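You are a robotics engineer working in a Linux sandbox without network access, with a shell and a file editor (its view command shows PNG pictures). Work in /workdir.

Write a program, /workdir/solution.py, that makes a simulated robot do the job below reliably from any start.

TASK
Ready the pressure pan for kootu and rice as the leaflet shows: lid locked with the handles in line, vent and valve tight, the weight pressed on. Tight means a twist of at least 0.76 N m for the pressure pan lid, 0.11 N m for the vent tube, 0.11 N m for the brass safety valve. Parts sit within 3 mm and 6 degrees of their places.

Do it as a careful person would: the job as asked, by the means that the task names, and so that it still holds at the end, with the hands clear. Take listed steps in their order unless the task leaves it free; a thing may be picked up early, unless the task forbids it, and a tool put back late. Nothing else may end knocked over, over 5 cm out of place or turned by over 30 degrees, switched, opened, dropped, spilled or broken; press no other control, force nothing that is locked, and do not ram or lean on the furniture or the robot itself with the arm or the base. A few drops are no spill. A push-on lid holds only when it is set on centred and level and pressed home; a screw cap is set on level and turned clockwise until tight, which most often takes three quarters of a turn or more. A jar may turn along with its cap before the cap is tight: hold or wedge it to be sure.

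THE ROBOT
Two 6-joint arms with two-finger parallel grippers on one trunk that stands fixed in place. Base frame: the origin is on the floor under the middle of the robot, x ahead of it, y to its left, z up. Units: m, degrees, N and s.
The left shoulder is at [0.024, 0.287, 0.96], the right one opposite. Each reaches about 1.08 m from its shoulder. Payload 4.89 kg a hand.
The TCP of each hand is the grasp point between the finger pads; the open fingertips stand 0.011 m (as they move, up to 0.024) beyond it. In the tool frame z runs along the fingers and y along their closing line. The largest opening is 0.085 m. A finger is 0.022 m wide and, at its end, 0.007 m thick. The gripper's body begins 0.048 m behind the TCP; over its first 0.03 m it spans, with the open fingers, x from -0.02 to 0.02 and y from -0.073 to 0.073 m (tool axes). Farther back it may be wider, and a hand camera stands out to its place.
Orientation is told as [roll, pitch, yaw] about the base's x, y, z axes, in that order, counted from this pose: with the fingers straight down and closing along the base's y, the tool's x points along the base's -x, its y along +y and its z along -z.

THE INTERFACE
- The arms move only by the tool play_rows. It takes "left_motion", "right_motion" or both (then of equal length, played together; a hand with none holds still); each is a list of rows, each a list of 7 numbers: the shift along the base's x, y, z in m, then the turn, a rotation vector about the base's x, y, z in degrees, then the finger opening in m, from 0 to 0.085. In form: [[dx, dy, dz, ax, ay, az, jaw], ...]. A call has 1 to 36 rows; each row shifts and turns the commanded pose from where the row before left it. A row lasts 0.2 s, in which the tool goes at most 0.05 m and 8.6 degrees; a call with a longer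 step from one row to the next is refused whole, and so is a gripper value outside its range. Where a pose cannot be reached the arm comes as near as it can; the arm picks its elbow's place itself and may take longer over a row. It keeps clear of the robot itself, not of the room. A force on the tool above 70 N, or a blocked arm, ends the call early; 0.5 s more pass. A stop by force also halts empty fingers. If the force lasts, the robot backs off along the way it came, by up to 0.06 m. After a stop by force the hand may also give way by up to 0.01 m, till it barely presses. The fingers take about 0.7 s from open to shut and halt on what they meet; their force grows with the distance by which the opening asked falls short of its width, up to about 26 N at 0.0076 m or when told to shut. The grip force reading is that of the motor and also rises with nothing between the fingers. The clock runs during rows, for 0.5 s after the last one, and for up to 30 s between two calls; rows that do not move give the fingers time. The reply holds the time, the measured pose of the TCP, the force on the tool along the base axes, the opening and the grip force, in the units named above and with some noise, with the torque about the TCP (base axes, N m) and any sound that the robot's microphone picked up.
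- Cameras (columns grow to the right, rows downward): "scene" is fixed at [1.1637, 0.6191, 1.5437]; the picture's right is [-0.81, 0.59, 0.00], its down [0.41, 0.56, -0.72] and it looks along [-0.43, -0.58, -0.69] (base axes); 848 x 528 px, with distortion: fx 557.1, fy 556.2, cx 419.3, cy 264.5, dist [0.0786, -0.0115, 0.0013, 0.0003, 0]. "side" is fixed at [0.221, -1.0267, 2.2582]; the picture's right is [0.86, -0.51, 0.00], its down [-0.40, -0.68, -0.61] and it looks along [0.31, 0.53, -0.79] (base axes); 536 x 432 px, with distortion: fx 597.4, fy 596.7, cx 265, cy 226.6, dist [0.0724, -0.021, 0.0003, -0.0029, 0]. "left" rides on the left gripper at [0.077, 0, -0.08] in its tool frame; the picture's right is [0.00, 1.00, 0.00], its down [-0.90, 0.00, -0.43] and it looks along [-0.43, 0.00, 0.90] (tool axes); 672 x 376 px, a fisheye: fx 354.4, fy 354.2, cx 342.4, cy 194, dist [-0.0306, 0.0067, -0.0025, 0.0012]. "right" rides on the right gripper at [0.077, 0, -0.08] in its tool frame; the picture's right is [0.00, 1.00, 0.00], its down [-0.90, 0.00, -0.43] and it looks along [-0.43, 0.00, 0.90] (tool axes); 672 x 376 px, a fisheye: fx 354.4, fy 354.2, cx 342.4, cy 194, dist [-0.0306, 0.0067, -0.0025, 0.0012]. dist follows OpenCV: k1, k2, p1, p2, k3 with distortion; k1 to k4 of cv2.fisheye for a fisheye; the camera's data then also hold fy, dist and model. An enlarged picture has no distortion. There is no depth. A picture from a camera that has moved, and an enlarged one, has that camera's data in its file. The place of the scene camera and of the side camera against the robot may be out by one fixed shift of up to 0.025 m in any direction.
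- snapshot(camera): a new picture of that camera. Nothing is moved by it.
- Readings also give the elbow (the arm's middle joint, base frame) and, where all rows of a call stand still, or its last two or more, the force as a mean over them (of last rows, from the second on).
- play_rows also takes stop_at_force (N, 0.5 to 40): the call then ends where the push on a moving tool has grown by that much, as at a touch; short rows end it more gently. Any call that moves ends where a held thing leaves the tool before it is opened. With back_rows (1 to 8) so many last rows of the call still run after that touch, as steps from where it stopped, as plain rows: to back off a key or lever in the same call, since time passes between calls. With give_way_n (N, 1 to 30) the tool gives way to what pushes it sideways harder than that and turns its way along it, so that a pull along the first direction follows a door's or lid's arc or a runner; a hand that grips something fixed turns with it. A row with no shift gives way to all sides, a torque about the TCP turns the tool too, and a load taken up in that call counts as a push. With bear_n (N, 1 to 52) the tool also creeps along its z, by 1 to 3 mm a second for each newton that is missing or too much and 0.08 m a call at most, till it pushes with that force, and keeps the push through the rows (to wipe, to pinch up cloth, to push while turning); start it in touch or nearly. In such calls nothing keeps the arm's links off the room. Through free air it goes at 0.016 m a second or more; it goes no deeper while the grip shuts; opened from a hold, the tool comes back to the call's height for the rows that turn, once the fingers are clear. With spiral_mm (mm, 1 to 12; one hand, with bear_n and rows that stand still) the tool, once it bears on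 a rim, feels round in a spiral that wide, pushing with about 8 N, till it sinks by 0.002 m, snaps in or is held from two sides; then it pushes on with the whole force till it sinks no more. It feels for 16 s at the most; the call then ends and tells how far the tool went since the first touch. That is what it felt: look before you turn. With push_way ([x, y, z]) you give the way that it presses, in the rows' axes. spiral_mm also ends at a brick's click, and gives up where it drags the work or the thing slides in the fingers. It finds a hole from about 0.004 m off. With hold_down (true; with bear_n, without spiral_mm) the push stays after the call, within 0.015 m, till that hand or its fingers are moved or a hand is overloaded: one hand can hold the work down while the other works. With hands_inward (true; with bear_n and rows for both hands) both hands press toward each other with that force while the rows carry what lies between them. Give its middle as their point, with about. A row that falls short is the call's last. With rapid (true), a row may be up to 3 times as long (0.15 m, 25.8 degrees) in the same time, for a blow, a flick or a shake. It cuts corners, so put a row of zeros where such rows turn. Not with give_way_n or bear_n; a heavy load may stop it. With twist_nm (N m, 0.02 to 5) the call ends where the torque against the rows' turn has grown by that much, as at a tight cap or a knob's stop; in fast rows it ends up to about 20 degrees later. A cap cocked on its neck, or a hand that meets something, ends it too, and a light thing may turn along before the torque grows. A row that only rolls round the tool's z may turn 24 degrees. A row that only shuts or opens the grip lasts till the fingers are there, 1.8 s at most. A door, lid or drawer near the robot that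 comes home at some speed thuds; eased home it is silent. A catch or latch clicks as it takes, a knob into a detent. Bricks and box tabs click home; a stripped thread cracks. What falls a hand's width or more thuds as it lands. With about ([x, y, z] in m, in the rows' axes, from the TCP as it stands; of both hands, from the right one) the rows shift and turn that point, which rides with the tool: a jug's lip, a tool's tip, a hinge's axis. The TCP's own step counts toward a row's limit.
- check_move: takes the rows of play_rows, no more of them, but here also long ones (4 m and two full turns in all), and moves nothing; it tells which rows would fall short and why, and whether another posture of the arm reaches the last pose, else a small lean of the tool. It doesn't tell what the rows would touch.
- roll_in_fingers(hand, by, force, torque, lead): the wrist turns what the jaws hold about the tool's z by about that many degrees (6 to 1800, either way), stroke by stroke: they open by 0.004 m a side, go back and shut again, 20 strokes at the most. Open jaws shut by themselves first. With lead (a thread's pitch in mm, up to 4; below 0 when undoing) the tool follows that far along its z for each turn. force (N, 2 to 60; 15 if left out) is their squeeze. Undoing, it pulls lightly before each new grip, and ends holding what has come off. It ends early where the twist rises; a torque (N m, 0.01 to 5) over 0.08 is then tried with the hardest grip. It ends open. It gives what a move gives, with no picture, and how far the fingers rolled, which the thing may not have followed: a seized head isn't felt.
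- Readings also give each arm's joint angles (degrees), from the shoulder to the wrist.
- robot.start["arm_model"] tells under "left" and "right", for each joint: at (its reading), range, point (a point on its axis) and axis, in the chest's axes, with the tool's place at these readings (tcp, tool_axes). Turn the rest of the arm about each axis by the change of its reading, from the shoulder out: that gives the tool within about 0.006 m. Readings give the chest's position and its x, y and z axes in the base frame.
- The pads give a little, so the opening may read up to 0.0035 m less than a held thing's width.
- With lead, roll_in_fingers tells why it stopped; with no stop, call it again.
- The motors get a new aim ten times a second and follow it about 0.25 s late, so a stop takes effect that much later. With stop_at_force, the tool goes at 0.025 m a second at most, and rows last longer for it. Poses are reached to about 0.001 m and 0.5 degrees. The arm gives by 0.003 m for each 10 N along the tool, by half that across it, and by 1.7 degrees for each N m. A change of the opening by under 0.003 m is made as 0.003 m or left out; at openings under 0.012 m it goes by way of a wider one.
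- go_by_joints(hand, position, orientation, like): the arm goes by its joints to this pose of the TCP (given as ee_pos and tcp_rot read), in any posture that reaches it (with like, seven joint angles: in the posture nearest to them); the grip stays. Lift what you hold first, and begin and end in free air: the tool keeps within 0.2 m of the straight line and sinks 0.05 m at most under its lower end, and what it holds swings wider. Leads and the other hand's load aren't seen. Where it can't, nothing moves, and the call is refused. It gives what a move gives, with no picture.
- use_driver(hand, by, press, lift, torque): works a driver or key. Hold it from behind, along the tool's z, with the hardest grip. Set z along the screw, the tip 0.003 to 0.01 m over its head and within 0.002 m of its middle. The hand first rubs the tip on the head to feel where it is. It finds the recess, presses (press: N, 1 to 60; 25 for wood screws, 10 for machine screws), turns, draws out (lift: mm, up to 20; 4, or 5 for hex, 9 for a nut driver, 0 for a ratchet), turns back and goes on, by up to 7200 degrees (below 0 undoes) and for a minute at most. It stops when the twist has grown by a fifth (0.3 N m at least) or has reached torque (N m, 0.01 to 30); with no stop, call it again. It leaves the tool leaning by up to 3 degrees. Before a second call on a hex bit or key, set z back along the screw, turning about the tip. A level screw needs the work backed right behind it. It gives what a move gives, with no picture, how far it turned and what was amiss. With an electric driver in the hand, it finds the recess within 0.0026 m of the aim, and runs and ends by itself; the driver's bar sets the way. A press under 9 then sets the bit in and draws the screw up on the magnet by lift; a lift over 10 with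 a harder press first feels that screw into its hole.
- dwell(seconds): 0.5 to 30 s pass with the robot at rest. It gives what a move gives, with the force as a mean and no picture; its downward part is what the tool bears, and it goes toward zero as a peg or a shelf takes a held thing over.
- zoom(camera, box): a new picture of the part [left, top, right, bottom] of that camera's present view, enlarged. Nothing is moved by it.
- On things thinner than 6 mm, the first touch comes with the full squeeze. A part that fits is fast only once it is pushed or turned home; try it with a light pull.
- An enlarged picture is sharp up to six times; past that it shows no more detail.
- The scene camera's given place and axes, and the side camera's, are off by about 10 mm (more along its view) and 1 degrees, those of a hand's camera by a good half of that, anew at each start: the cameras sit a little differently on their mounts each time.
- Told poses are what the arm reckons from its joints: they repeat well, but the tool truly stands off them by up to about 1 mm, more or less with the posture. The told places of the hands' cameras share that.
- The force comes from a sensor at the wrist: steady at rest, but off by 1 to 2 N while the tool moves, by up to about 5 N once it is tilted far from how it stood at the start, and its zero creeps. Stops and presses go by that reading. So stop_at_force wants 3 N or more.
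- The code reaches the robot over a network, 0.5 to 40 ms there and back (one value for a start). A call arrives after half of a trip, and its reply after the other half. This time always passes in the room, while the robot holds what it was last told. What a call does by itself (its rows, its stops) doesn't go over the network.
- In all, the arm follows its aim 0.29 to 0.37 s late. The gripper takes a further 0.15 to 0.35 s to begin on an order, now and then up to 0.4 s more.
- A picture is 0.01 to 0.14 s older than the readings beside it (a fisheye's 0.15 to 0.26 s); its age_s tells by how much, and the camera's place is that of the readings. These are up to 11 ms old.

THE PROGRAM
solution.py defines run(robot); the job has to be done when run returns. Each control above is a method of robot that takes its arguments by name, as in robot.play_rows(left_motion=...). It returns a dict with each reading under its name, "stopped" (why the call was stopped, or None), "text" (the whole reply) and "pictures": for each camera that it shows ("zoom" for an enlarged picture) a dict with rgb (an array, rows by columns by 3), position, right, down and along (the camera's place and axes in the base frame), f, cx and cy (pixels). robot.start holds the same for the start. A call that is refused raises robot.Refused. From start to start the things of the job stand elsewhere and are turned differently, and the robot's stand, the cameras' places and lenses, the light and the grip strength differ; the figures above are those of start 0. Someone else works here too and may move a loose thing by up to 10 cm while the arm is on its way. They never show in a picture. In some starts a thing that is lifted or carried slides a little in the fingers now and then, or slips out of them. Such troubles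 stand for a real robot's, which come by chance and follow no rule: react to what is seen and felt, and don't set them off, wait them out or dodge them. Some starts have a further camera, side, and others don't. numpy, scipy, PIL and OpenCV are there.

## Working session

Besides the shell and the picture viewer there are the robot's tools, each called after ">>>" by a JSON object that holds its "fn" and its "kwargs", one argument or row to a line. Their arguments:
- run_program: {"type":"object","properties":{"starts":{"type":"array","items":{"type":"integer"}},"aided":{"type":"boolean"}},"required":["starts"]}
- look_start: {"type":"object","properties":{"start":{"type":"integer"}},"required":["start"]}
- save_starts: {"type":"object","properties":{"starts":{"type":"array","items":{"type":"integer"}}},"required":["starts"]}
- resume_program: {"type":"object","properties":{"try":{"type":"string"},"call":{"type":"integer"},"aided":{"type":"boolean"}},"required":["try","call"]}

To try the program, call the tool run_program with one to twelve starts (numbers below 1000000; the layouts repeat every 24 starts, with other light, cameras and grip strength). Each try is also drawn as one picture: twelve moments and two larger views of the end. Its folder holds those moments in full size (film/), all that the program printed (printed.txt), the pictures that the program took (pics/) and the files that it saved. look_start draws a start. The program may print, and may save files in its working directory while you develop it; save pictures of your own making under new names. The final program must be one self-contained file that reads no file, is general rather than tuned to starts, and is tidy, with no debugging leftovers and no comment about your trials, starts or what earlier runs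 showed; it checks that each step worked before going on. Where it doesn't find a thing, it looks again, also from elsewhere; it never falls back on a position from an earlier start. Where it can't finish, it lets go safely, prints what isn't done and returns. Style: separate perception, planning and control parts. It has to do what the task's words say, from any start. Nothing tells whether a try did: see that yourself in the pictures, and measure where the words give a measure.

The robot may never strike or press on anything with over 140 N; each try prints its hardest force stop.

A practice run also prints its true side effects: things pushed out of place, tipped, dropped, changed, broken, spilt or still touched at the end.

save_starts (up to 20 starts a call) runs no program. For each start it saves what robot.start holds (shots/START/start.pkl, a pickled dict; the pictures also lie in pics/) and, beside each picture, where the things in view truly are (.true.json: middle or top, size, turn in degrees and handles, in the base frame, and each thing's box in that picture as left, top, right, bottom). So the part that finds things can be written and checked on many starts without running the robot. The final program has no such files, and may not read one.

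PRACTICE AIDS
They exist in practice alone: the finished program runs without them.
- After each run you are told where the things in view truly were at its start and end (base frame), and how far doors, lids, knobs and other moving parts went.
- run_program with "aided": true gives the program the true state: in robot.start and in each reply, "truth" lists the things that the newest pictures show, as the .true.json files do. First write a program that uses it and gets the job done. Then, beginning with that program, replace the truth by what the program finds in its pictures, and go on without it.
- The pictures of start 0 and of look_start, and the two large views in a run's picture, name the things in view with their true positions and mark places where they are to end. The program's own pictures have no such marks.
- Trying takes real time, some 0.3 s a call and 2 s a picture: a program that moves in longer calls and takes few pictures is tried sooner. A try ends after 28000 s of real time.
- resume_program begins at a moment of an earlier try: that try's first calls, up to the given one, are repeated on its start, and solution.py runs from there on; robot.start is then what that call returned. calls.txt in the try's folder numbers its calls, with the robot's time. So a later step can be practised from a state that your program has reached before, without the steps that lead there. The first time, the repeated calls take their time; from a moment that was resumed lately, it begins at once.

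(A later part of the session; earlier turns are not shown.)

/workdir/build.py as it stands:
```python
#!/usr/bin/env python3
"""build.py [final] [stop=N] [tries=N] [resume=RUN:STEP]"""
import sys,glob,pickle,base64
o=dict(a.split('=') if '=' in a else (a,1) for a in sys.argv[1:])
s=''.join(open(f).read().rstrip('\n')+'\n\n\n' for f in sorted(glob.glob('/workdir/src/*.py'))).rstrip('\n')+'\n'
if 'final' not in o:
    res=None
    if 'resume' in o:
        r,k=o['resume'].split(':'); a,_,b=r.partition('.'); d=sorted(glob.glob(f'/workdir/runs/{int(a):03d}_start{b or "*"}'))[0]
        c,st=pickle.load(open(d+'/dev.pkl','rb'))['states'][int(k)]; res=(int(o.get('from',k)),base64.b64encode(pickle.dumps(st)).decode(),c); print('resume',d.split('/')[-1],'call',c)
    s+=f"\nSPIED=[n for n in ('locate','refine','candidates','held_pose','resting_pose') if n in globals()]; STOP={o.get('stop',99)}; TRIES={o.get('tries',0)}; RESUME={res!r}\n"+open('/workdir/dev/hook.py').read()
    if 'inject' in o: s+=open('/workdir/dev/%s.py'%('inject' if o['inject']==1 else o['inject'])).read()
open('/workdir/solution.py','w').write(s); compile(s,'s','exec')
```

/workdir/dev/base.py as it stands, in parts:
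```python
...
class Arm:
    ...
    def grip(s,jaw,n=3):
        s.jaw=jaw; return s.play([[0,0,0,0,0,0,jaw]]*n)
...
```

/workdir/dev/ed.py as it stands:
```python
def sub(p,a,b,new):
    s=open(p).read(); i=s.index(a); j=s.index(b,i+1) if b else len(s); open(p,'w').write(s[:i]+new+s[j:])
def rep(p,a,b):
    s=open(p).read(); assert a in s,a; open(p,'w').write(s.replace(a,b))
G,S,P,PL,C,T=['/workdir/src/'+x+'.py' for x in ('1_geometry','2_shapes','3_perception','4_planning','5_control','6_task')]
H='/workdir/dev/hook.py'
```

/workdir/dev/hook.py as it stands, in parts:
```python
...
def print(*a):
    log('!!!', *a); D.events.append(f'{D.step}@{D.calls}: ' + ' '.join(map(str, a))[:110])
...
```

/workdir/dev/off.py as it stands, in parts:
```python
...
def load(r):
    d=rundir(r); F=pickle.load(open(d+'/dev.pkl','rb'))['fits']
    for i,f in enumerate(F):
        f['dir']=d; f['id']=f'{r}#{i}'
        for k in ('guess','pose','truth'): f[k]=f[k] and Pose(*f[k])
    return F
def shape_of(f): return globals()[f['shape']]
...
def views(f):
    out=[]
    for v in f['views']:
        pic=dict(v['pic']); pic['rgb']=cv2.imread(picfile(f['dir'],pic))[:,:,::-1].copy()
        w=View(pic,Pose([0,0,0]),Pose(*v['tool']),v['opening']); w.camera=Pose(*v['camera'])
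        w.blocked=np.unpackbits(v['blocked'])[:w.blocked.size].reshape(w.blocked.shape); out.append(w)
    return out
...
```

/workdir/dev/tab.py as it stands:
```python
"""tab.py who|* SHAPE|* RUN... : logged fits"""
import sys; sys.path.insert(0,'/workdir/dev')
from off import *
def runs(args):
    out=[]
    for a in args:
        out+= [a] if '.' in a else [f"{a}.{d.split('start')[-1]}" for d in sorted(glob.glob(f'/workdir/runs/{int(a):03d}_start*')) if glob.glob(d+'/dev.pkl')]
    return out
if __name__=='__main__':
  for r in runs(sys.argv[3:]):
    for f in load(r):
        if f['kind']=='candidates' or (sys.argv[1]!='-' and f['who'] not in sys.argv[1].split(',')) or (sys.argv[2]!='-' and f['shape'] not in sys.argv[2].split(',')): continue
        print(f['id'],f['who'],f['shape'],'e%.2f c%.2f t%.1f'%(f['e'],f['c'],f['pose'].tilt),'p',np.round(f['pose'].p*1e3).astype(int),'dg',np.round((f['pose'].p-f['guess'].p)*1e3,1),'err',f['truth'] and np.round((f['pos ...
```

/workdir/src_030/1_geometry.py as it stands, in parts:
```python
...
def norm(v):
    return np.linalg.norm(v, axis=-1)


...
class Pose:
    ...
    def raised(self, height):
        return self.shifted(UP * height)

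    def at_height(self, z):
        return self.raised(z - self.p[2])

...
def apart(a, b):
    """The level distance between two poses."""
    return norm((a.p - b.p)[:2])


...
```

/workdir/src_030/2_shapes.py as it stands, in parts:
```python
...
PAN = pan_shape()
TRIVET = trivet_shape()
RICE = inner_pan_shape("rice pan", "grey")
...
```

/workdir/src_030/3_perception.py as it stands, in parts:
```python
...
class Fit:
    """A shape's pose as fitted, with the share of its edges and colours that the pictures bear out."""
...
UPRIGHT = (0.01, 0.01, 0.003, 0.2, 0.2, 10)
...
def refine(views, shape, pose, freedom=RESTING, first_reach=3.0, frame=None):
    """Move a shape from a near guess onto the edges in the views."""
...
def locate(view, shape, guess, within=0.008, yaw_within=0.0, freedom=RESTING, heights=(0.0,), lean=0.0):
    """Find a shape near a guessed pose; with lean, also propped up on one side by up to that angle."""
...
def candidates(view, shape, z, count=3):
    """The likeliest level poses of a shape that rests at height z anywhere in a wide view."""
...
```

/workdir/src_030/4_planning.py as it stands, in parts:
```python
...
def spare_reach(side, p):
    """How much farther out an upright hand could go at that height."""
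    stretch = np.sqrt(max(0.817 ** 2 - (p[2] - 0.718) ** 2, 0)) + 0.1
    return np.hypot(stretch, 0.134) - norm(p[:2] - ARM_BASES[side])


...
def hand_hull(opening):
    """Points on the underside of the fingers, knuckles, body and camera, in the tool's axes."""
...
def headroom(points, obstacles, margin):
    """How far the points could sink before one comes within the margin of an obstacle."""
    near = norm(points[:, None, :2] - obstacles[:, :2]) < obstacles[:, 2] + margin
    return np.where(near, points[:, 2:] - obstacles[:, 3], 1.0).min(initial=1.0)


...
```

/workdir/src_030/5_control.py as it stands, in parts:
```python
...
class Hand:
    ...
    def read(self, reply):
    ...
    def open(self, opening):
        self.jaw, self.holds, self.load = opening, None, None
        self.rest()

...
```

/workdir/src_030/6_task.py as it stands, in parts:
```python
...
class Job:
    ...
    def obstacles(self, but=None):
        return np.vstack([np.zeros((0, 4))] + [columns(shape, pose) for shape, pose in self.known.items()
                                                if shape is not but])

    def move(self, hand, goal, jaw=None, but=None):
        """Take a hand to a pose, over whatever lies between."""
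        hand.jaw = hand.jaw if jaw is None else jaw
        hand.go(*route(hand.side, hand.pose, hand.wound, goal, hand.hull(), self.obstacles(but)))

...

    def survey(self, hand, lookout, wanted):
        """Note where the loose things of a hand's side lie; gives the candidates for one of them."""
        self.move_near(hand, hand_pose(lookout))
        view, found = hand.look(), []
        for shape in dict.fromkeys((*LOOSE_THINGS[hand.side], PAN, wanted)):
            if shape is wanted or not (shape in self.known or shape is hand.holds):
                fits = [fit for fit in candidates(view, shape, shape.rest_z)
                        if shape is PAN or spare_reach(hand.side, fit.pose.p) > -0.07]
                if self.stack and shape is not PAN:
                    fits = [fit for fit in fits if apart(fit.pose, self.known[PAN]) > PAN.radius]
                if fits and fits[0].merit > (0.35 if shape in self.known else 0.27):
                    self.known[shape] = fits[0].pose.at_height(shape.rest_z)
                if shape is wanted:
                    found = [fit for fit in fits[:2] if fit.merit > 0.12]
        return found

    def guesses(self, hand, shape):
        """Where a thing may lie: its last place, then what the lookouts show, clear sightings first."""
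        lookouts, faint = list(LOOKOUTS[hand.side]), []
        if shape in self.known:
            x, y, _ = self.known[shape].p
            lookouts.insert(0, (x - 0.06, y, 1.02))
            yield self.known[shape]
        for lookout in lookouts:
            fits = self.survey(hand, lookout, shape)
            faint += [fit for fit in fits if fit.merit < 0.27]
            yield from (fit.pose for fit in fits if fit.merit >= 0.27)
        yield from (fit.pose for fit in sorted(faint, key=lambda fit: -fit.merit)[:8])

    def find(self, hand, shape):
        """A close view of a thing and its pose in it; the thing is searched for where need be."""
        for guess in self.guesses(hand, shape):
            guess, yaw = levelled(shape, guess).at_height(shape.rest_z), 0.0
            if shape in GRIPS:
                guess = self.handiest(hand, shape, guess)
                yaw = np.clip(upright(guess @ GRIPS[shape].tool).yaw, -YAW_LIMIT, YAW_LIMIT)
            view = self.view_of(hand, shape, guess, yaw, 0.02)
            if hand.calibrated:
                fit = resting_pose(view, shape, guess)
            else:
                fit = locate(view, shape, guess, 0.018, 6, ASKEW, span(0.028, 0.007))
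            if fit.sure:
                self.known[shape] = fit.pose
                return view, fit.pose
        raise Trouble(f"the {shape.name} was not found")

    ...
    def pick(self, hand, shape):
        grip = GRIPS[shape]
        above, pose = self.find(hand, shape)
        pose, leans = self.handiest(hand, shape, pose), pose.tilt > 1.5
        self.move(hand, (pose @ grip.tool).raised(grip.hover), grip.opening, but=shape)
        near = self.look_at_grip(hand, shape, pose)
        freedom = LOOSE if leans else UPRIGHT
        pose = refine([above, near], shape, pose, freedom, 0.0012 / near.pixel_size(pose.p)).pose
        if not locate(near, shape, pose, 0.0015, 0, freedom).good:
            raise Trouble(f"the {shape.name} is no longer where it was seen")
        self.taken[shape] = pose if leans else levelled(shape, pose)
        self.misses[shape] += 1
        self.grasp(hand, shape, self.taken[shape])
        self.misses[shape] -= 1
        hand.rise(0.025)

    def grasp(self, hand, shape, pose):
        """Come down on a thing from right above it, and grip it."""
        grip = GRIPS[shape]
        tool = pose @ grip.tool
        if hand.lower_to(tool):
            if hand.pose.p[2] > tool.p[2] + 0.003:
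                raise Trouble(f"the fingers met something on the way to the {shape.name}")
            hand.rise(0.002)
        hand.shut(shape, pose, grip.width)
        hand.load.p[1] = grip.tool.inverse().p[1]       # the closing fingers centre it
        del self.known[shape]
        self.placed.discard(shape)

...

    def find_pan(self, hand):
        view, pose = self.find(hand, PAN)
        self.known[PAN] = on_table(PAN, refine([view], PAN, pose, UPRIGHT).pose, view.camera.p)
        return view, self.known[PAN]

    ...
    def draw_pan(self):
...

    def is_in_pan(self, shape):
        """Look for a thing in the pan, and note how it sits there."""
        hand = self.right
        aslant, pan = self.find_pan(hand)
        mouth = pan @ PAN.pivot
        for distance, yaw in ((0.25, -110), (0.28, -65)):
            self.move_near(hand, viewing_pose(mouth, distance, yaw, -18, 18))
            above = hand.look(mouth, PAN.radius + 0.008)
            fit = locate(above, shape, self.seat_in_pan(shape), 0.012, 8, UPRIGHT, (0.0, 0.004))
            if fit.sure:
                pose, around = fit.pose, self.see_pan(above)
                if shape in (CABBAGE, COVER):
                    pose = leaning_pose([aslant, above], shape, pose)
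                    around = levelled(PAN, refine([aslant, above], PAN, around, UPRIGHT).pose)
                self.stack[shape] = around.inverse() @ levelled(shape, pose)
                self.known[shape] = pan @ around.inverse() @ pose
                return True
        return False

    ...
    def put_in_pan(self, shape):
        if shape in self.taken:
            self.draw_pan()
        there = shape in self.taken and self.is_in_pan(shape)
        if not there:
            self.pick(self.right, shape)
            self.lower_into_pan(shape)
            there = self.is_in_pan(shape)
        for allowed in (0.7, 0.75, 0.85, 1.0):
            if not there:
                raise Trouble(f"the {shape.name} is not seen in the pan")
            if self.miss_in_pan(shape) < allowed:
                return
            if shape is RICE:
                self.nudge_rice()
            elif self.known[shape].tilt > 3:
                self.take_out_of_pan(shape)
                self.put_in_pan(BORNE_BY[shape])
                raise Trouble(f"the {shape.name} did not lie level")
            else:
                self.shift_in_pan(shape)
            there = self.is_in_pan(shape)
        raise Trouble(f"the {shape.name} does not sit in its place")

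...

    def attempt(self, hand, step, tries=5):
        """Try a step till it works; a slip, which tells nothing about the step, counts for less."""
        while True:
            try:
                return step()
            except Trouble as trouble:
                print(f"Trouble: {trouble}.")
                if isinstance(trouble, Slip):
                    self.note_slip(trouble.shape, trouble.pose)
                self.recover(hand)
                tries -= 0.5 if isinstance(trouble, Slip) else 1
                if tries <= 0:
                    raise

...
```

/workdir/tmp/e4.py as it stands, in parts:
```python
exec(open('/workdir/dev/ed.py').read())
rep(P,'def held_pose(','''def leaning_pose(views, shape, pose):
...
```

View /workdir/tmp/a.png

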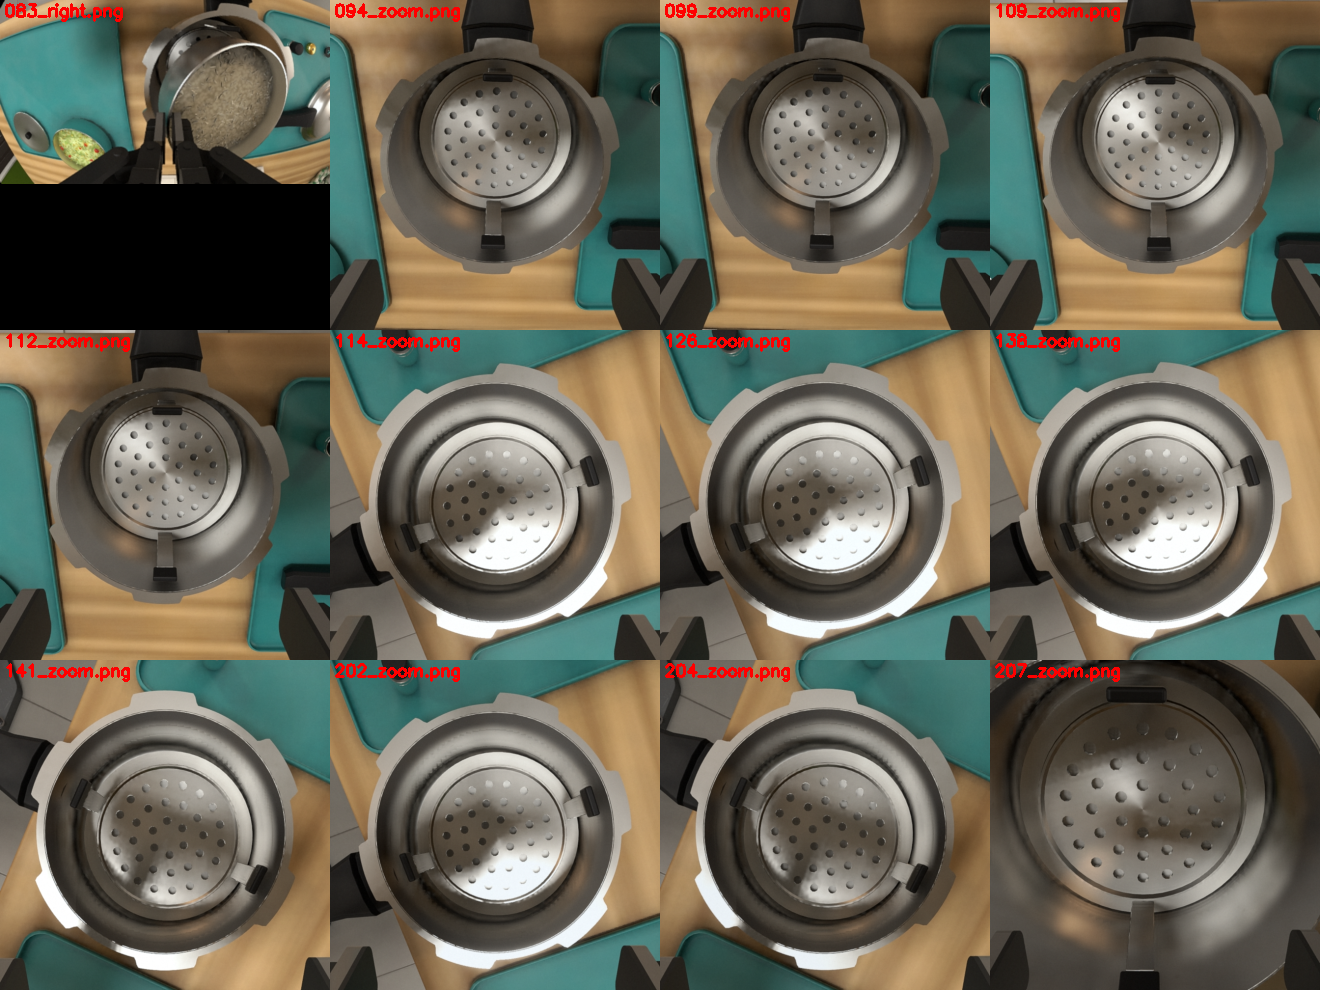

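```bash
cd /workdir && cat > tmp/fp.py <<'EOF'
import sys; sys.path.insert(0,'/workdir/dev')
from tab import *
from multiprocessing import Pool
STACK={'TRIVET':.005,'RICE':.012,'CABBAGE':.051,'COVER':.090}; O=list(STACK)
def one(r):
    F=load(r); out=[]; last=None; seen=set()
    for f in F:
        if f['shape']=='PAN' and f['who']=='find_pan': last=f
        if f['who']=='is_in_pan' and f['kind']=='locate' and f['shape'] in O and f['truth'] and norm(f['truth'].p-f['pose'].p)<.005 and f['shape'] not in seen:
            seen.add(f['shape'])
            ab=views(f)[0]; asl=views(last)[0]; k=O.index(f['shape']); sh=shape_of(f)
            def test(sh,g):
                fit=locate(ab,sh,g,.012,8,UPRIGHT,(0.,.004)); two=refine([asl,ab],sh,fit.pose,UPRIGHT)
                tr=locate(ab,TRIVET,f['guess'].at_height(.745),.006,8,UPRIGHT).edges if sh is RICE else 0
                return fit.sure,fit.edges,fit.colours,two.edges,Fit(sh,two.pose,[asl]).edges,tr
            out.append((f['shape'],'true',r,test(sh,f['guess'])))
            if k<3: out.append((O[k+1],'false',r,test(globals()[O[k+1]],f['guess'].at_height(.74+STACK[O[k+1]]))))
    return out
if __name__=='__main__':
    R=sum(Pool(6).map(one,runs(['24','25','26','31'])),[])
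    for s in O:
        for t in('true','false'):
            a=np.array([x[3] for x in R if x[:2]==(s,t)],float)
            if len(a): print(s,t,len(a),'sure',int(a[:,0].sum()),*[f'{n} {np.percentile(a[:,i+1],[0,10,50,90,100])}' for i,n in enumerate(['e','c','two','asl','triv'])],sep='\n   ' if s=='RICE' else ' ')
EOF
OMP_NUM_THREADS=1 python3 tmp/fp.py
```

```text
TRIVET true 24 sure 24 e [0.73 0.75 0.79 0.84 0.84] c [0.93 0.93 0.93 0.93 0.93] two [0.71 0.76 0.79 0.82 0.84] asl [0.69 0.74 0.8  0.84 0.87] triv [0. 0. 0. 0. 0.]
RICE
   true
   24
   sure
   24
   e [0.78 0.86 0.92 0.94 0.96]
   c [0.86 0.93 0.93 0.93 0.93]
   two [0.65 0.72 0.77 0.82 0.86]
   asl [0.41 0.54 0.67 0.7  0.8 ]
   triv [0.32 0.33 0.37 0.4  0.4 ]
RICE
   false
   24
   sure
   4
   e [0.3  0.32 0.38 0.45 0.46]
   c [0.75 0.85 0.93 0.93 0.93]
   two [0.2  0.23 0.27 0.33 0.35]
   asl [0.11 0.11 0.17 0.24 0.26]
   triv [0.73 0.75 0.79 0.83 0.84]
CABBAGE true 23 sure 23 e [0.97 0.98 0.99 1.   1.  ] c [0.69 0.71 0.81 0.85 0.86] two [0.72 0.77 0.83 0.91 0.95] asl [0.46 0.56 0.67 0.81 0.91] triv [0. 0. 0. 0. 0.]
CABBAGE false 24 sure 0 e [0.33 0.36 0.41 0.45 0.45] c [0.02 0.02 0.02 0.03 0.04] two [0.23 0.27 0.29 0.34 0.36] asl [0.13 0.14 0.18 0.23 0.26] triv [0. 0. 0. 0. 0.]
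COVER true 23 sure 23 e [0.78 0.93 0.97 0.99 0.99] c [0.92 0.92 0.92 0.92 0.92] two [0.66 0.78 0.84 0.91 0.92] asl [0.47 0.85 0.91 0.94 0.95] triv [0. 0. 0. 0. 0.]
COVER false 23 sure 0 e [0.39 0.44 0.48 0.55 0.82] c [0.05 0.05 0.05 0.05 0.05] two [0.3  0.34 0.43 0.74 0.79] asl [0.11 0.15 0.39 0.68 0.81] triv [0. 0. 0. 0. 0.]
```

```bash
cd /workdir && cat > tmp/e.py <<'EOF'
exec(open('dev/ed.py').read())
rep(T,'''            if fit.sure:
                pose, around = fit.pose''','''            if fit.sure and fit.edges > 0.6:        # the other round things in there match in part
                pose, around = fit.pose''')
rep(T,'''                fits = [fit for fit in candidates(view, shape, shape.rest_z)
                        if shape is PAN or spare_reach(hand.side, fit.pose.p) > -0.07]
                if self.stack and shape is not PAN:
                    fits = [fit for fit in fits if apart(fit.pose, self.known[PAN]) > PAN.radius]
''','''                fits = [fit for fit in candidates(view, shape, shape.rest_z)
                        if self.may_lie_at(hand, shape, fit.pose)]
''')
rep(T,'''    def survey(self, hand, lookout, wanted):
''','''    def may_lie_at(self, hand, shape, pose):
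        """Whether a place on the table is worth a look: near the hand's reach and not taken by the pan."""
        under_pan = self.taken and apart(pose, self.known[PAN]) < PAN.radius
        return shape is PAN or (spare_reach(hand.side, pose.p) > -0.07 and not under_pan)

    def survey(self, hand, lookout, wanted):
''')
rep(T,'''            yield self.known[shape]
''','''            if self.may_lie_at(hand, shape, self.known[shape]):
                yield self.known[shape]
''')
rep(T,'''        self.move(hand, (pose @ grip.tool).raised(grip.hover), grip.opening, but=shape)
        near =''','''        tool = pose @ grip.tool
        hover = max(grip.hover, 0.008 - headroom(tool @ hand_hull(grip.opening), self.obstacles(shape), 0))
        self.move(hand, tool.raised(hover), grip.opening, but=shape)
        near =''')
rep(T,'''        if shape in self.taken:
            self.draw_pan()
        there = shape in self.taken and self.is_in_pan(shape)
''','''        there = False
        if shape in self.taken:
            elsewhere = shape in self.known and apart(self.known[shape], self.known[PAN]) > 0.14
            self.draw_pan()
            there = not elsewhere and self.is_in_pan(shape)
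''')
rep(T,'tries=5):','tries=6):')
EOF
python3 tmp/e.py && ./build.py && cat dev/inject.py | head -40
```

```text
# ---------------------------------------------------------------- DEV: own misplacements, to try the corrections
_pick, _lock = Job.pick, Job.lock_lid
class I: done = set()
def pick(self, h, shape):
    k = int(self.known[PAN].p[0] > .8)
    shift = {LID: [(0, .07), (0.03, 0)], RED_WASHER: [(.03, 0), (-.005, .034)], BLACK_WASHER: [(.03, 0), (.028, .02)]}.get(shape)
    if shift and shape not in I.done:
        I.done.add(shape); _pick(self, h, shape)
        h.go(h.pose.shifted([*shift[k], 0]))
        h.lower_to(h.pose.p[2] - (0.015 if shape.small else 0.026), 4, 0.002); s = Slip(shape, h.pose @ h.load); h.open(GRIPS[shape].opening)
        raise s
    _pick(self, h, shape)
def lock_lid(self):
    if 'l' not in I.done:
        I.done.add('l'); self.turn_lid(38)
    _lock(self)
Job.pick, Job.lock_lid = pick, lock_lid
```

>>> {"fn": "run_program", "kwargs": {
  "starts": [276,277,278,279,280,281,282,283,284,285,286,287],
  "aided": true
}}

```text
start 276: the program ran to its end; ended at 907 s after 365 calls; force stops 0; side effects: none; picture: runs/032_start276/film.png
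truly, at the start (base frame, m): pressure pan middle [0.806, 0.11, 0.796], turned 179.0 degrees; lifting trivet middle [0.707, -0.133, 0.794], turned -90.0 degrees; rice pan middle [0.698, -0.331, 0.766], turned -90.0 degrees; cabbage pan middle [0.88, -0.15, 0.766], turned -90.0 degrees; flat pan cover middle [0.871, -0.33, 0.755], turned -90.0 degrees; red washer middle [0.688, 0.564, 0.754], turned -91.0 degrees; black washer middle [0.686, 0.424, 0.754], turned -91.0 degrees; pressure pan lid middle [0.846, 0.422, 0.769], turned -91.0 degrees; vent tube middle [0.687, 0.494, 0.765], turned -91.0 degrees; brass safety valve middle [0.685, 0.354, 0.752], turned -91.0 degrees; small whistle weight middle [0.684, 0.284, 0.767], turned -91.0 degrees
truly, at the end (base frame, m): pressure pan middle [0.801, 0.109, 0.796], turned 178.0 degrees; lifting trivet middle [0.868, 0.108, 0.795], turned -3.0 degrees; rice pan middle [0.868, 0.107, 0.774], turned -93.0 degrees; cabbage pan middle [0.868, 0.106, 0.813], turned -93.0 degrees; flat pan cover middle [0.868, 0.107, 0.841], turned -93.0 degrees; red washer middle [0.867, 0.107, 0.884], turned -37.0 degrees; black washer middle [0.918, 0.105, 0.883], turned -58.0 degrees; pressure pan lid middle [0.803, 0.109, 0.87], turned 178.0 degrees; vent tube middle [0.867, 0.107, 0.906], turned -43.0 degrees; brass safety valve middle [0.917, 0.105, 0.892], turned -89.0 degrees; small whistle weight middle [0.867, 0.107, 0.928], turned -37.0 degrees
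3@63: Trouble: the rice pan slipped out of the fingers.
9@230: The lid is locked with 1.38 N m, 1.6 degrees off the line.
11@272: The vent tube is down on its washer and holds 0.18 N m.
12@285: Trouble: the black washer has slid in the fingers.
13@339: The safety valve is down on its washer and holds 0.18 N m.
15@365: The pressure pan is ready. | calls 365 pics 96 2262s

start 277: the program ran to its end; ended at 818 s after 326 calls; force stops 0; side effects: none; picture: runs/032_start277/film.png
truly, at the start (base frame, m): pressure pan middle [0.862, 0.0, 0.796], turned -180.0 degrees; lifting trivet middle [0.77, -0.216, 0.794], turned -89.0 degrees; rice pan middle [0.765, -0.414, 0.766], turned -89.0 degrees; cabbage pan middle [0.943, -0.23, 0.766], turned -89.0 degrees; flat pan cover middle [0.938, -0.41, 0.755], turned -89.0 degrees; red washer middle [0.731, 0.47, 0.754], turned -89.0 degrees; black washer middle [0.733, 0.33, 0.754], turned -89.0 degrees; pressure pan lid middle [0.893, 0.333, 0.769], turned -89.0 degrees; vent tube middle [0.732, 0.4, 0.765], turned -89.0 degrees; brass safety valve middle [0.734, 0.26, 0.752], turned -89.0 degrees; small whistle weight middle [0.735, 0.19, 0.767], turned -89.0 degrees; teal tray middle [0.843, 0.331, 0.748], turned -89.0 degrees
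truly, at the end (base frame, m): pressure pan middle [0.86, 0.004, 0.796], turned 179.0 degrees; lifting trivet middle [0.928, 0.004, 0.795], turned -1.0 degrees; rice pan middle [0.927, 0.005, 0.774], turned -91.0 degrees; cabbage pan middle [0.928, 0.004, 0.813], turned -91.0 degrees; flat pan cover middle [0.928, 0.005, 0.841], turned -90.0 degrees; red washer middle [0.927, 0.003, 0.884], turned -106.0 degrees; black washer middle [0.977, 0.001, 0.883], turned -80.0 degrees; pressure pan lid middle [0.862, 0.006, 0.87], turned 177.0 degrees; vent tube middle [0.927, 0.003, 0.906], turned 17.0 degrees; brass safety valve middle [0.977, 0.001, 0.892], turned -101.0 degrees; small whistle weight middle [0.927, 0.003, 0.928], turned 11.0 degrees
9@187: Trouble: the fingers met something on the way to the lid's handle.
9@220: The lid is locked with 1.42 N m, -0.5 degrees off the line.
11@260: The vent tube is down on its washer and holds 0.18 N m.
13@299: The safety valve is down on its washer and holds 0.18 N m.
15@326: The pressure pan is ready. | calls 326 pics 85 1986s

start 278: the program ran to its end; ended at 811 s after 320 calls; force stops 0; side effects: none; picture: runs/032_start278/film.png
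truly, at the start (base frame, m): pressure pan middle [0.805, 0.102, 0.796], turned 177.0 degrees; lifting trivet middle [0.719, -0.12, 0.794], turned -92.0 degrees; rice pan middle [0.702, -0.318, 0.766], turned -92.0 degrees; cabbage pan middle [0.891, -0.145, 0.766], turned -92.0 degrees; flat pan cover middle [0.874, -0.324, 0.755], turned -92.0 degrees; red washer middle [0.694, 0.578, 0.754], turned -93.0 degrees; black washer middle [0.687, 0.438, 0.754], turned -93.0 degrees; pressure pan lid middle [0.847, 0.431, 0.769], turned -93.0 degrees; vent tube middle [0.69, 0.508, 0.765], turned -93.0 degrees; brass safety valve middle [0.684, 0.368, 0.752], turned -93.0 degrees; small whistle weight middle [0.68, 0.298, 0.767], turned -93.0 degrees; teal tray middle [0.797, 0.433, 0.748], turned -93.0 degrees
truly, at the end (base frame, m): pressure pan middle [0.803, 0.1, 0.796], turned 176.0 degrees; lifting trivet middle [0.87, 0.094, 0.795], turned 175.0 degrees; rice pan middle [0.87, 0.095, 0.774], turned -97.0 degrees; cabbage pan middle [0.871, 0.096, 0.813], turned -99.0 degrees; flat pan cover middle [0.87, 0.095, 0.841], turned -98.0 degrees; red washer middle [0.87, 0.095, 0.884], turned -42.0 degrees; black washer middle [0.92, 0.091, 0.883], turned -40.0 degrees; pressure pan lid middle [0.806, 0.1, 0.87], turned 176.0 degrees; vent tube middle [0.87, 0.095, 0.906], turned -33.0 degrees; brass safety valve middle [0.92, 0.091, 0.892], turned -87.0 degrees; small whistle weight middle [0.87, 0.095, 0.928], turned -39.0 degrees
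9@206: The lid is locked with 1.49 N m, -0.4 degrees off the line.
11@253: The vent tube is down on its washer and holds 0.18 N m.
13@291: The safety valve is down on its washer and holds 0.18 N m.
15@320: The pressure pan is ready. | calls 320 pics 82 2095s

start 279: the program ran to its end; ended at 808 s after 311 calls; force stops 0; side effects: none; picture: runs/032_start279/film.png
truly, at the start (base frame, m): pressure pan middle [0.762, -0.05, 0.796], turned -180.0 degrees; lifting trivet middle [0.661, -0.272, 0.794], turned -89.0 degrees; rice pan middle [0.655, -0.47, 0.766], turned -89.0 degrees; cabbage pan middle [0.834, -0.287, 0.766], turned -89.0 degrees; flat pan cover middle [0.828, -0.467, 0.755], turned -89.0 degrees; red washer middle [0.641, 0.411, 0.754], turned -89.0 degrees; black washer middle [0.644, 0.271, 0.754], turned -89.0 degrees; pressure pan lid middle [0.804, 0.275, 0.769], turned -89.0 degrees; vent tube middle [0.642, 0.341, 0.765], turned -89.0 degrees; brass safety valve middle [0.645, 0.201, 0.752], turned -89.0 degrees; small whistle weight middle [0.647, 0.131, 0.767], turned -89.0 degrees; teal tray middle [0.754, 0.273, 0.748], turned -89.0 degrees; teal tray middle [0.741, -0.368, 0.746], turned -89.0 degrees
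truly, at the end (base frame, m): pressure pan middle [0.754, -0.047, 0.796], turned 180.0 degrees; lifting trivet middle [0.821, -0.047, 0.795], turned -1.0 degrees; rice pan middle [0.821, -0.048, 0.774], turned -89.0 degrees; cabbage pan middle [0.821, -0.046, 0.813], turned -90.0 degrees; flat pan cover middle [0.82, -0.046, 0.841], turned -90.0 degrees; red washer middle [0.82, -0.047, 0.884], turned 10.0 degrees; black washer middle [0.871, -0.047, 0.883], turned -9.0 degrees; pressure pan lid middle [0.756, -0.047, 0.87], turned 180.0 degrees; vent tube middle [0.82, -0.047, 0.906], turned -44.0 degrees; brass safety valve middle [0.87, -0.048, 0.892], turned 5.0 degrees; small whistle weight middle [0.82, -0.047, 0.928], turned -33.0 degrees; teal tray middle [0.741, -0.368, 0.746], turned -89.0 degrees
9@194: The lid is locked with 1.30 N m, 1.2 degrees off the line.
11@240: The vent tube is down on its washer and holds 0.18 N m.
13@283: The safety valve is down on its washer and holds 0.18 N m.
15@311: The pressure pan is ready. | calls 311 pics 81 2150s

start 280: the program ran to its end; ended at 830 s after 323 calls; force stops 0; side effects: none; picture: runs/032_start280/film.png
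truly, at the start (base frame, m): pressure pan middle [0.85, 0.001, 0.796], turned -179.0 degrees; lifting trivet middle [0.772, -0.22, 0.794], turned -89.0 degrees; rice pan middle [0.766, -0.418, 0.766], turned -89.0 degrees; cabbage pan middle [0.945, -0.234, 0.766], turned -89.0 degrees; flat pan cover middle [0.939, -0.414, 0.755], turned -89.0 degrees; red washer middle [0.737, 0.455, 0.754], turned -90.0 degrees; black washer middle [0.737, 0.315, 0.754], turned -90.0 degrees; pressure pan lid middle [0.897, 0.316, 0.769], turned -90.0 degrees; vent tube middle [0.737, 0.385, 0.765], turned -90.0 degrees; brass safety valve middle [0.737, 0.245, 0.752], turned -90.0 degrees; small whistle weight middle [0.737, 0.175, 0.767], turned -90.0 degrees
truly, at the end (base frame, m): pressure pan middle [0.845, 0.004, 0.796], turned -180.0 degrees; lifting trivet middle [0.913, 0.003, 0.795], turned 0.0 degrees; rice pan middle [0.913, 0.004, 0.774], turned -87.0 degrees; cabbage pan middle [0.913, 0.006, 0.813], turned -89.0 degrees; flat pan cover middle [0.913, 0.006, 0.841], turned -89.0 degrees; red washer middle [0.912, 0.004, 0.884], turned -81.0 degrees; black washer middle [0.962, 0.004, 0.883], turned -81.0 degrees; pressure pan lid middle [0.847, 0.005, 0.87], turned 180.0 degrees; vent tube middle [0.912, 0.004, 0.906], turned -37.0 degrees; brass safety valve middle [0.962, 0.004, 0.892], turned -99.0 degrees; small whistle weight middle [0.912, 0.004, 0.928], turned 32.0 degrees
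3@66: Trouble: the rice pan is not seen well in the fingers.
9@212: The lid is locked with 1.32 N m, 0.5 degrees off the line.
11@254: The vent tube is down on its washer and holds 0.18 N m.
13@296: The safety valve is down on its washer and holds 0.18 N m.
15@323: The pressure pan is ready. | calls 323 pics 85 2000s

start 281: the program ran to its end; ended at 769 s after 296 calls; force stops 0; side effects: none; picture: runs/032_start281/film.png
truly, at the start (base frame, m): pressure pan middle [0.799, 0.044, 0.796], turned -177.0 degrees; lifting trivet middle [0.714, -0.189, 0.794], turned -87.0 degrees; rice pan middle [0.715, -0.387, 0.766], turned -87.0 degrees; cabbage pan middle [0.888, -0.198, 0.766], turned -87.0 degrees; flat pan cover middle [0.887, -0.378, 0.755], turned -87.0 degrees; red washer middle [0.688, 0.502, 0.754], turned -88.0 degrees; black washer middle [0.693, 0.362, 0.754], turned -88.0 degrees; pressure pan lid middle [0.853, 0.368, 0.769], turned -88.0 degrees; vent tube middle [0.691, 0.432, 0.765], turned -88.0 degrees; brass safety valve middle [0.695, 0.292, 0.752], turned -88.0 degrees; small whistle weight middle [0.698, 0.222, 0.767], turned -88.0 degrees; teal tray middle [0.797, -0.283, 0.746], turned -87.0 degrees
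truly, at the end (base frame, m): pressure pan middle [0.798, 0.048, 0.796], turned -178.0 degrees; lifting trivet middle [0.865, 0.047, 0.795], turned 3.0 degrees; rice pan middle [0.864, 0.05, 0.774], turned -87.0 degrees; cabbage pan middle [0.865, 0.05, 0.813], turned -84.0 degrees; flat pan cover middle [0.866, 0.05, 0.841], turned -85.0 degrees; red washer middle [0.865, 0.05, 0.884], turned 11.0 degrees; black washer middle [0.915, 0.052, 0.883], turned -32.0 degrees; pressure pan lid middle [0.8, 0.047, 0.87], turned -178.0 degrees; vent tube middle [0.865, 0.05, 0.906], turned -43.0 degrees; brass safety valve middle [0.915, 0.052, 0.892], turned 5.0 degrees; small whistle weight middle [0.865, 0.05, 0.928], turned -33.0 degrees
9@186: The lid is locked with 1.32 N m, 1.6 degrees off the line.
11@227: The vent tube is down on its washer and holds 0.18 N m.
13@269: The safety valve is down on its washer and holds 0.18 N m.
15@296: The pressure pan is ready. | calls 296 pics 77 1944s

start 282: the program ran to its end; ended at 811 s after 324 calls; force stops 0; side effects: none; picture: runs/032_start282/film.png
truly, at the start (base frame, m): pressure pan middle [0.759, -0.017, 0.796], turned 178.0 degrees; lifting trivet middle [0.653, -0.233, 0.794], turned -89.0 degrees; rice pan middle [0.647, -0.431, 0.766], turned -89.0 degrees; cabbage pan middle [0.827, -0.248, 0.766], turned -89.0 degrees; flat pan cover middle [0.82, -0.428, 0.755], turned -89.0 degrees; red washer middle [0.638, 0.446, 0.754], turned -90.0 degrees; black washer middle [0.638, 0.306, 0.754], turned -90.0 degrees; pressure pan lid middle [0.798, 0.306, 0.769], turned -90.0 degrees; vent tube middle [0.638, 0.376, 0.765], turned -90.0 degrees; brass safety valve middle [0.638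, 0.236, 0.752], turned -90.0 degrees; small whistle weight middle [0.638, 0.166, 0.767], turned -90.0 degrees; teal tray middle [0.748, 0.306, 0.748], turned -90.0 degrees; teal tray middle [0.733, -0.33, 0.746], turned -89.0 degrees
truly, at the end (base frame, m): pressure pan middle [0.754, -0.012, 0.796], turned 177.0 degrees; lifting trivet middle [0.822, -0.014, 0.795], turned -3.0 degrees; rice pan middle [0.822, -0.015, 0.774], turned -93.0 degrees; cabbage pan middle [0.823, -0.014, 0.813], turned -94.0 degrees; flat pan cover middle [0.823, -0.014, 0.841], turned -94.0 degrees; red washer middle [0.821, -0.015, 0.884], turned -81.0 degrees; black washer middle [0.871, -0.017, 0.883], turned -35.0 degrees; pressure pan lid middle [0.757, -0.012, 0.87], turned 177.0 degrees; vent tube middle [0.821, -0.015, 0.906], turned -31.0 degrees; brass safety valve middle [0.871, -0.017, 0.892], turned -84.0 degrees; small whistle weight middle [0.821, -0.015, 0.928], turned -34.0 degrees; teal tray middle [0.733, -0.33, 0.746], turned -89.0 degrees; teal tray middle [0.748, 0.306, 0.748], turned -90.0 degrees
3@60: Trouble: the rice pan is not seen well in the fingers.
5@113: Trouble: the cover is no longer where it was seen.
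9@214: The lid is locked with 1.38 N m, 1.1 degrees off the line.
11@256: The vent tube is down on its washer and holds 0.18 N m.
13@297: The safety valve is down on its washer and holds 0.18 N m.
15@324: The pressure pan is ready. | calls 324 pics 86 1988s

start 283: the program ran to its end; ended at 839 s after 335 calls; force stops 0; side effects: none; picture: runs/032_start283/film.png
truly, at the start (base frame, m): pressure pan middle [0.797, 0.007, 0.796], turned 176.0 degrees; lifting trivet middle [0.713, -0.223, 0.794], turned -89.0 degrees; rice pan middle [0.706, -0.421, 0.766], turned -89.0 degrees; cabbage pan middle [0.886, -0.238, 0.766], turned -89.0 degrees; flat pan cover middle [0.879, -0.419, 0.755], turned -89.0 degrees; red washer middle [0.676, 0.466, 0.754], turned -87.0 degrees; black washer middle [0.683, 0.326, 0.754], turned -87.0 degrees; pressure pan lid middle [0.842, 0.334, 0.769], turned -87.0 degrees; vent tube middle [0.679, 0.396, 0.765], turned -87.0 degrees; brass safety valve middle [0.686, 0.256, 0.752], turned -87.0 degrees; small whistle weight middle [0.689, 0.186, 0.767], turned -87.0 degrees; teal tray middle [0.792, -0.32, 0.746], turned -89.0 degrees; teal tray middle [0.792, 0.331, 0.748], turned -87.0 degrees
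truly, at the end (base frame, m): pressure pan middle [0.792, 0.012, 0.796], turned 175.0 degrees; lifting trivet middle [0.86, 0.007, 0.795], turned -6.0 degrees; rice pan middle [0.859, 0.007, 0.774], turned -95.0 degrees; cabbage pan middle [0.86, 0.006, 0.813], turned -95.0 degrees; flat pan cover middle [0.86, 0.007, 0.841], turned -95.0 degrees; red washer middle [0.858, 0.006, 0.884], turned -32.0 degrees; black washer middle [0.908, 0.001, 0.883], turned -31.0 degrees; pressure pan lid middle [0.794, 0.011, 0.87], turned 175.0 degrees; vent tube middle [0.858, 0.006, 0.906], turned -37.0 degrees; brass safety valve middle [0.908, 0.001, 0.892], turned -82.0 degrees; small whistle weight middle [0.858, 0.006, 0.928], turned -32.0 degrees
9@229: The lid is locked with 1.56 N m, 1.4 degrees off the line.
11@271: The vent tube is down on its washer and holds 0.18 N m.
13@312: The safety valve is down on its washer and holds 0.18 N m.
15@335: The pressure pan is ready. | calls 335 pics 87 2027s

start 284: the program ran to its end; ended at 929 s after 379 calls; force stops 0; side effects: none; picture: runs/032_start284/film.png
truly, at the start (base frame, m): pressure pan middle [0.807, 0.044, 0.796], turned 179.0 degrees; lifting trivet middle [0.725, -0.172, 0.794], turned -93.0 degrees; rice pan middle [0.704, -0.369, 0.766], turned -93.0 degrees; cabbage pan middle [0.897, -0.2, 0.766], turned -93.0 degrees; flat pan cover middle [0.877, -0.379, 0.755], turned -93.0 degrees; red washer middle [0.687, 0.505, 0.754], turned -90.0 degrees; black washer middle [0.687, 0.365, 0.754], turned -90.0 degrees; pressure pan lid middle [0.847, 0.366, 0.769], turned -90.0 degrees; vent tube middle [0.687, 0.435, 0.765], turned -90.0 degrees; brass safety valve middle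 [0.687, 0.295, 0.752], turned -90.0 degrees; small whistle weight middle [0.687, 0.225, 0.767], turned -90.0 degrees; teal tray middle [0.797, 0.365, 0.748], turned -90.0 degrees; teal tray middle [0.797, -0.274, 0.746], turned -93.0 degrees
truly, at the end (base frame, m): pressure pan middle [0.802, 0.047, 0.796], turned 178.0 degrees; lifting trivet middle [0.871, 0.043, 0.795], turned 177.0 degrees; rice pan middle [0.872, 0.043, 0.774], turned -99.0 degrees; cabbage pan middle [0.871, 0.042, 0.813], turned -101.0 degrees; flat pan cover middle [0.871, 0.042, 0.841], turned -96.0 degrees; red washer middle [0.869, 0.045, 0.884], turned -80.0 degrees; black washer middle [0.919, 0.043, 0.883], turned -11.0 degrees; pressure pan lid middle [0.804, 0.046, 0.87], turned 179.0 degrees; vent tube middle [0.869, 0.045, 0.906], turned -43.0 degrees; brass safety valve middle [0.919, 0.044, 0.892], turned 5.0 degrees; small whistle weight middle [0.869, 0.045, 0.928], turned -35.0 degrees
9@265: The lid is locked with 1.49 N m, 2.0 degrees off the line.
11@311: The vent tube is down on its washer and holds 0.18 N m.
13@352: The safety valve is down on its washer and holds 0.18 N m.
15@379: The pressure pan is ready. | calls 379 pics 82 2379s

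start 285: the program ran to its end; ended at 458 s after 190 calls; force stops 0; side effects: none; picture: runs/032_start285/film.png
truly, at the start (base frame, m): pressure pan middle [0.862, 0.0, 0.796], turned -180.0 degrees; lifting trivet middle [0.762, -0.238, 0.794], turned -86.0 degrees; rice pan middle [0.765, -0.436, 0.766], turned -86.0 degrees; cabbage pan middle [0.936, -0.244, 0.766], turned -86.0 degrees; flat pan cover middle [0.938, -0.424, 0.755], turned -86.0 degrees; red washer middle [0.726, 0.462, 0.754], turned -86.0 degrees; black washer middle [0.736, 0.322, 0.754], turned -86.0 degrees; pressure pan lid middle [0.896, 0.334, 0.769], turned -86.0 degrees; vent tube middle [0.731, 0.392, 0.765], turned -86.0 degrees; brass safety valve middle [0.741, 0.252, 0.752], turned -86.0 degrees; small whistle weight middle [0.746, 0.182, 0.767], turned -86.0 degrees; teal tray middle [0.846, -0.33, 0.746], turned -86.0 degrees
truly, at the end (base frame, m): pressure pan middle [0.721, 0.016, 0.796], turned -179.0 degrees; lifting trivet middle [0.792, 0.019, 0.795], turned 1.0 degrees; rice pan middle [0.759, -0.442, 0.766], turned -78.0 degrees; cabbage pan middle [0.936, -0.244, 0.766], turned -86.0 degrees; flat pan cover middle [0.938, -0.424, 0.755], turned -86.0 degrees; red washer middle [0.726, 0.462, 0.754], turned -86.0 degrees; black washer middle [0.736, 0.322, 0.754], turned -86.0 degrees; pressure pan lid middle [0.896, 0.334, 0.769], turned -86.0 degrees; vent tube middle [0.731, 0.392, 0.765], turned -86.0 degrees; brass safety valve middle [0.741, 0.252, 0.752], turned -86.0 degrees; small whistle weight middle [0.746, 0.182, 0.767], turned -86.0 degrees
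3@70: Trouble: the rice pan has slid in the fingers.
3@101: Trouble: the rice pan has slid in the fingers.
3@121: Trouble: the rice pan has slid in the fingers.
3@141: Trouble: the rice pan is not seen well in the fingers.
3@161: Trouble: the rice pan is not seen well in the fingers.
3@181: Trouble: the rice pan is not seen well in the fingers.
3@190: Stopped, since the rice pan is not seen well in the fingers. Not done: the rice pan on the trivet; the cabbage | calls 190 pics 54 622s

start 286: the program ran to its end; ended at 841 s after 327 calls; force stops 0; side effects: none; picture: runs/032_start286/film.png
truly, at the start (base frame, m): pressure pan middle [0.857, -0.051, 0.796], turned -180.0 degrees; lifting trivet middle [0.763, -0.283, 0.794], turned -87.0 degrees; rice pan middle [0.763, -0.481, 0.766], turned -87.0 degrees; cabbage pan middle [0.936, -0.292, 0.766], turned -87.0 degrees; flat pan cover middle [0.936, -0.473, 0.755], turned -87.0 degrees; red washer middle [0.734, 0.416, 0.754], turned -90.0 degrees; black washer middle [0.735, 0.276, 0.754], turned -90.0 degrees; pressure pan lid middle [0.895, 0.277, 0.769], turned -90.0 degrees; vent tube middle [0.734, 0.346, 0.765], turned -90.0 degrees; brass safety valve middle [0.735, 0.206, 0.752], turned -90.0 degrees; small whistle weight middle [0.736, 0.136, 0.767], turned -90.0 degrees; teal tray middle [0.846, -0.377, 0.746], turned -87.0 degrees; teal tray middle [0.845, 0.276, 0.748], turned -90.0 degrees
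truly, at the end (base frame, m): pressure pan middle [0.855, -0.047, 0.796], turned 179.0 degrees; lifting trivet middle [0.923, -0.047, 0.795], turned -2.0 degrees; rice pan middle [0.922, -0.048, 0.774], turned -87.0 degrees; cabbage pan middle [0.923, -0.047, 0.813], turned -88.0 degrees; flat pan cover middle [0.922, -0.047, 0.841], turned -89.0 degrees; red washer middle [0.922, -0.049, 0.884], turned -80.0 degrees; black washer middle [0.972, -0.049, 0.883], turned -34.0 degrees; pressure pan lid middle [0.857, -0.047, 0.87], turned 179.0 degrees; vent tube middle [0.922, -0.048, 0.906], turned -32.0 degrees; brass safety valve middle [0.972, -0.05, 0.892], turned -40.0 degrees; small whistle weight middle [0.922, -0.048, 0.928], turned 41.0 degrees
9@212: The lid is locked with 1.41 N m, 0.6 degrees off the line.
11@257: The vent tube is down on its washer and holds 0.18 N m.
13@298: The safety valve is down on its washer and holds 0.18 N m.
15@327: The pressure pan is ready. | calls 327 pics 87 1990s

start 287: the program ran to its end; ended at 874 s after 356 calls; force stops 0; side effects: none; picture: runs/032_start287/film.png
truly, at the start (base frame, m): pressure pan middle [0.862, 0.05, 0.796], turned -180.0 degrees; lifting trivet middle [0.774, -0.172, 0.794], turned -89.0 degrees; rice pan middle [0.766, -0.37, 0.766], turned -89.0 degrees; cabbage pan middle [0.947, -0.188, 0.766], turned -89.0 degrees; flat pan cover middle [0.939, -0.368, 0.755], turned -89.0 degrees; red washer middle [0.734, 0.497, 0.754], turned -88.0 degrees; black washer middle [0.738, 0.357, 0.754], turned -88.0 degrees; pressure pan lid middle [0.898, 0.362, 0.769], turned -88.0 degrees; vent tube middle [0.736, 0.427, 0.765], turned -88.0 degrees; brass safety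 valve middle [0.74, 0.287, 0.752], turned -88.0 degrees; small whistle weight middle [0.742, 0.217, 0.767], turned -88.0 degrees; teal tray middle [0.848, 0.36, 0.748], turned -88.0 degrees; teal tray middle [0.853, -0.269, 0.746], turned -89.0 degrees
truly, at the end (base frame, m): pressure pan middle [0.861, 0.051, 0.796], turned 179.0 degrees; lifting trivet middle [0.929, 0.05, 0.795], turned -2.0 degrees; rice pan middle [0.928, 0.049, 0.774], turned -92.0 degrees; cabbage pan middle [0.929, 0.049, 0.813], turned -77.0 degrees; flat pan cover middle [0.928, 0.05, 0.843], turned -91.0 degrees; red washer middle [0.927, 0.049, 0.884], turned -78.0 degrees; black washer middle [0.977, 0.048, 0.883], turned -32.0 degrees; pressure pan lid middle [0.863, 0.05, 0.87], turned 179.0 degrees; vent tube middle [0.927, 0.049, 0.906], turned -43.0 degrees; brass safety valve middle [0.977, 0.048, 0.892], turned 28.0 degrees; small whistle weight middle [0.927, 0.049, 0.928], turned -47.0 degrees
5@126: Trouble: the cover slipped out of the fingers.
9@245: The lid is locked with 1.48 N m, 2.1 degrees off the line.
11@286: The vent tube is down on its washer and holds 0.18 N m.
13@328: The safety valve is down on its washer and holds 0.18 N m.
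15@356: The pressure pan is ready. | calls 356 pics 92 2013s
```

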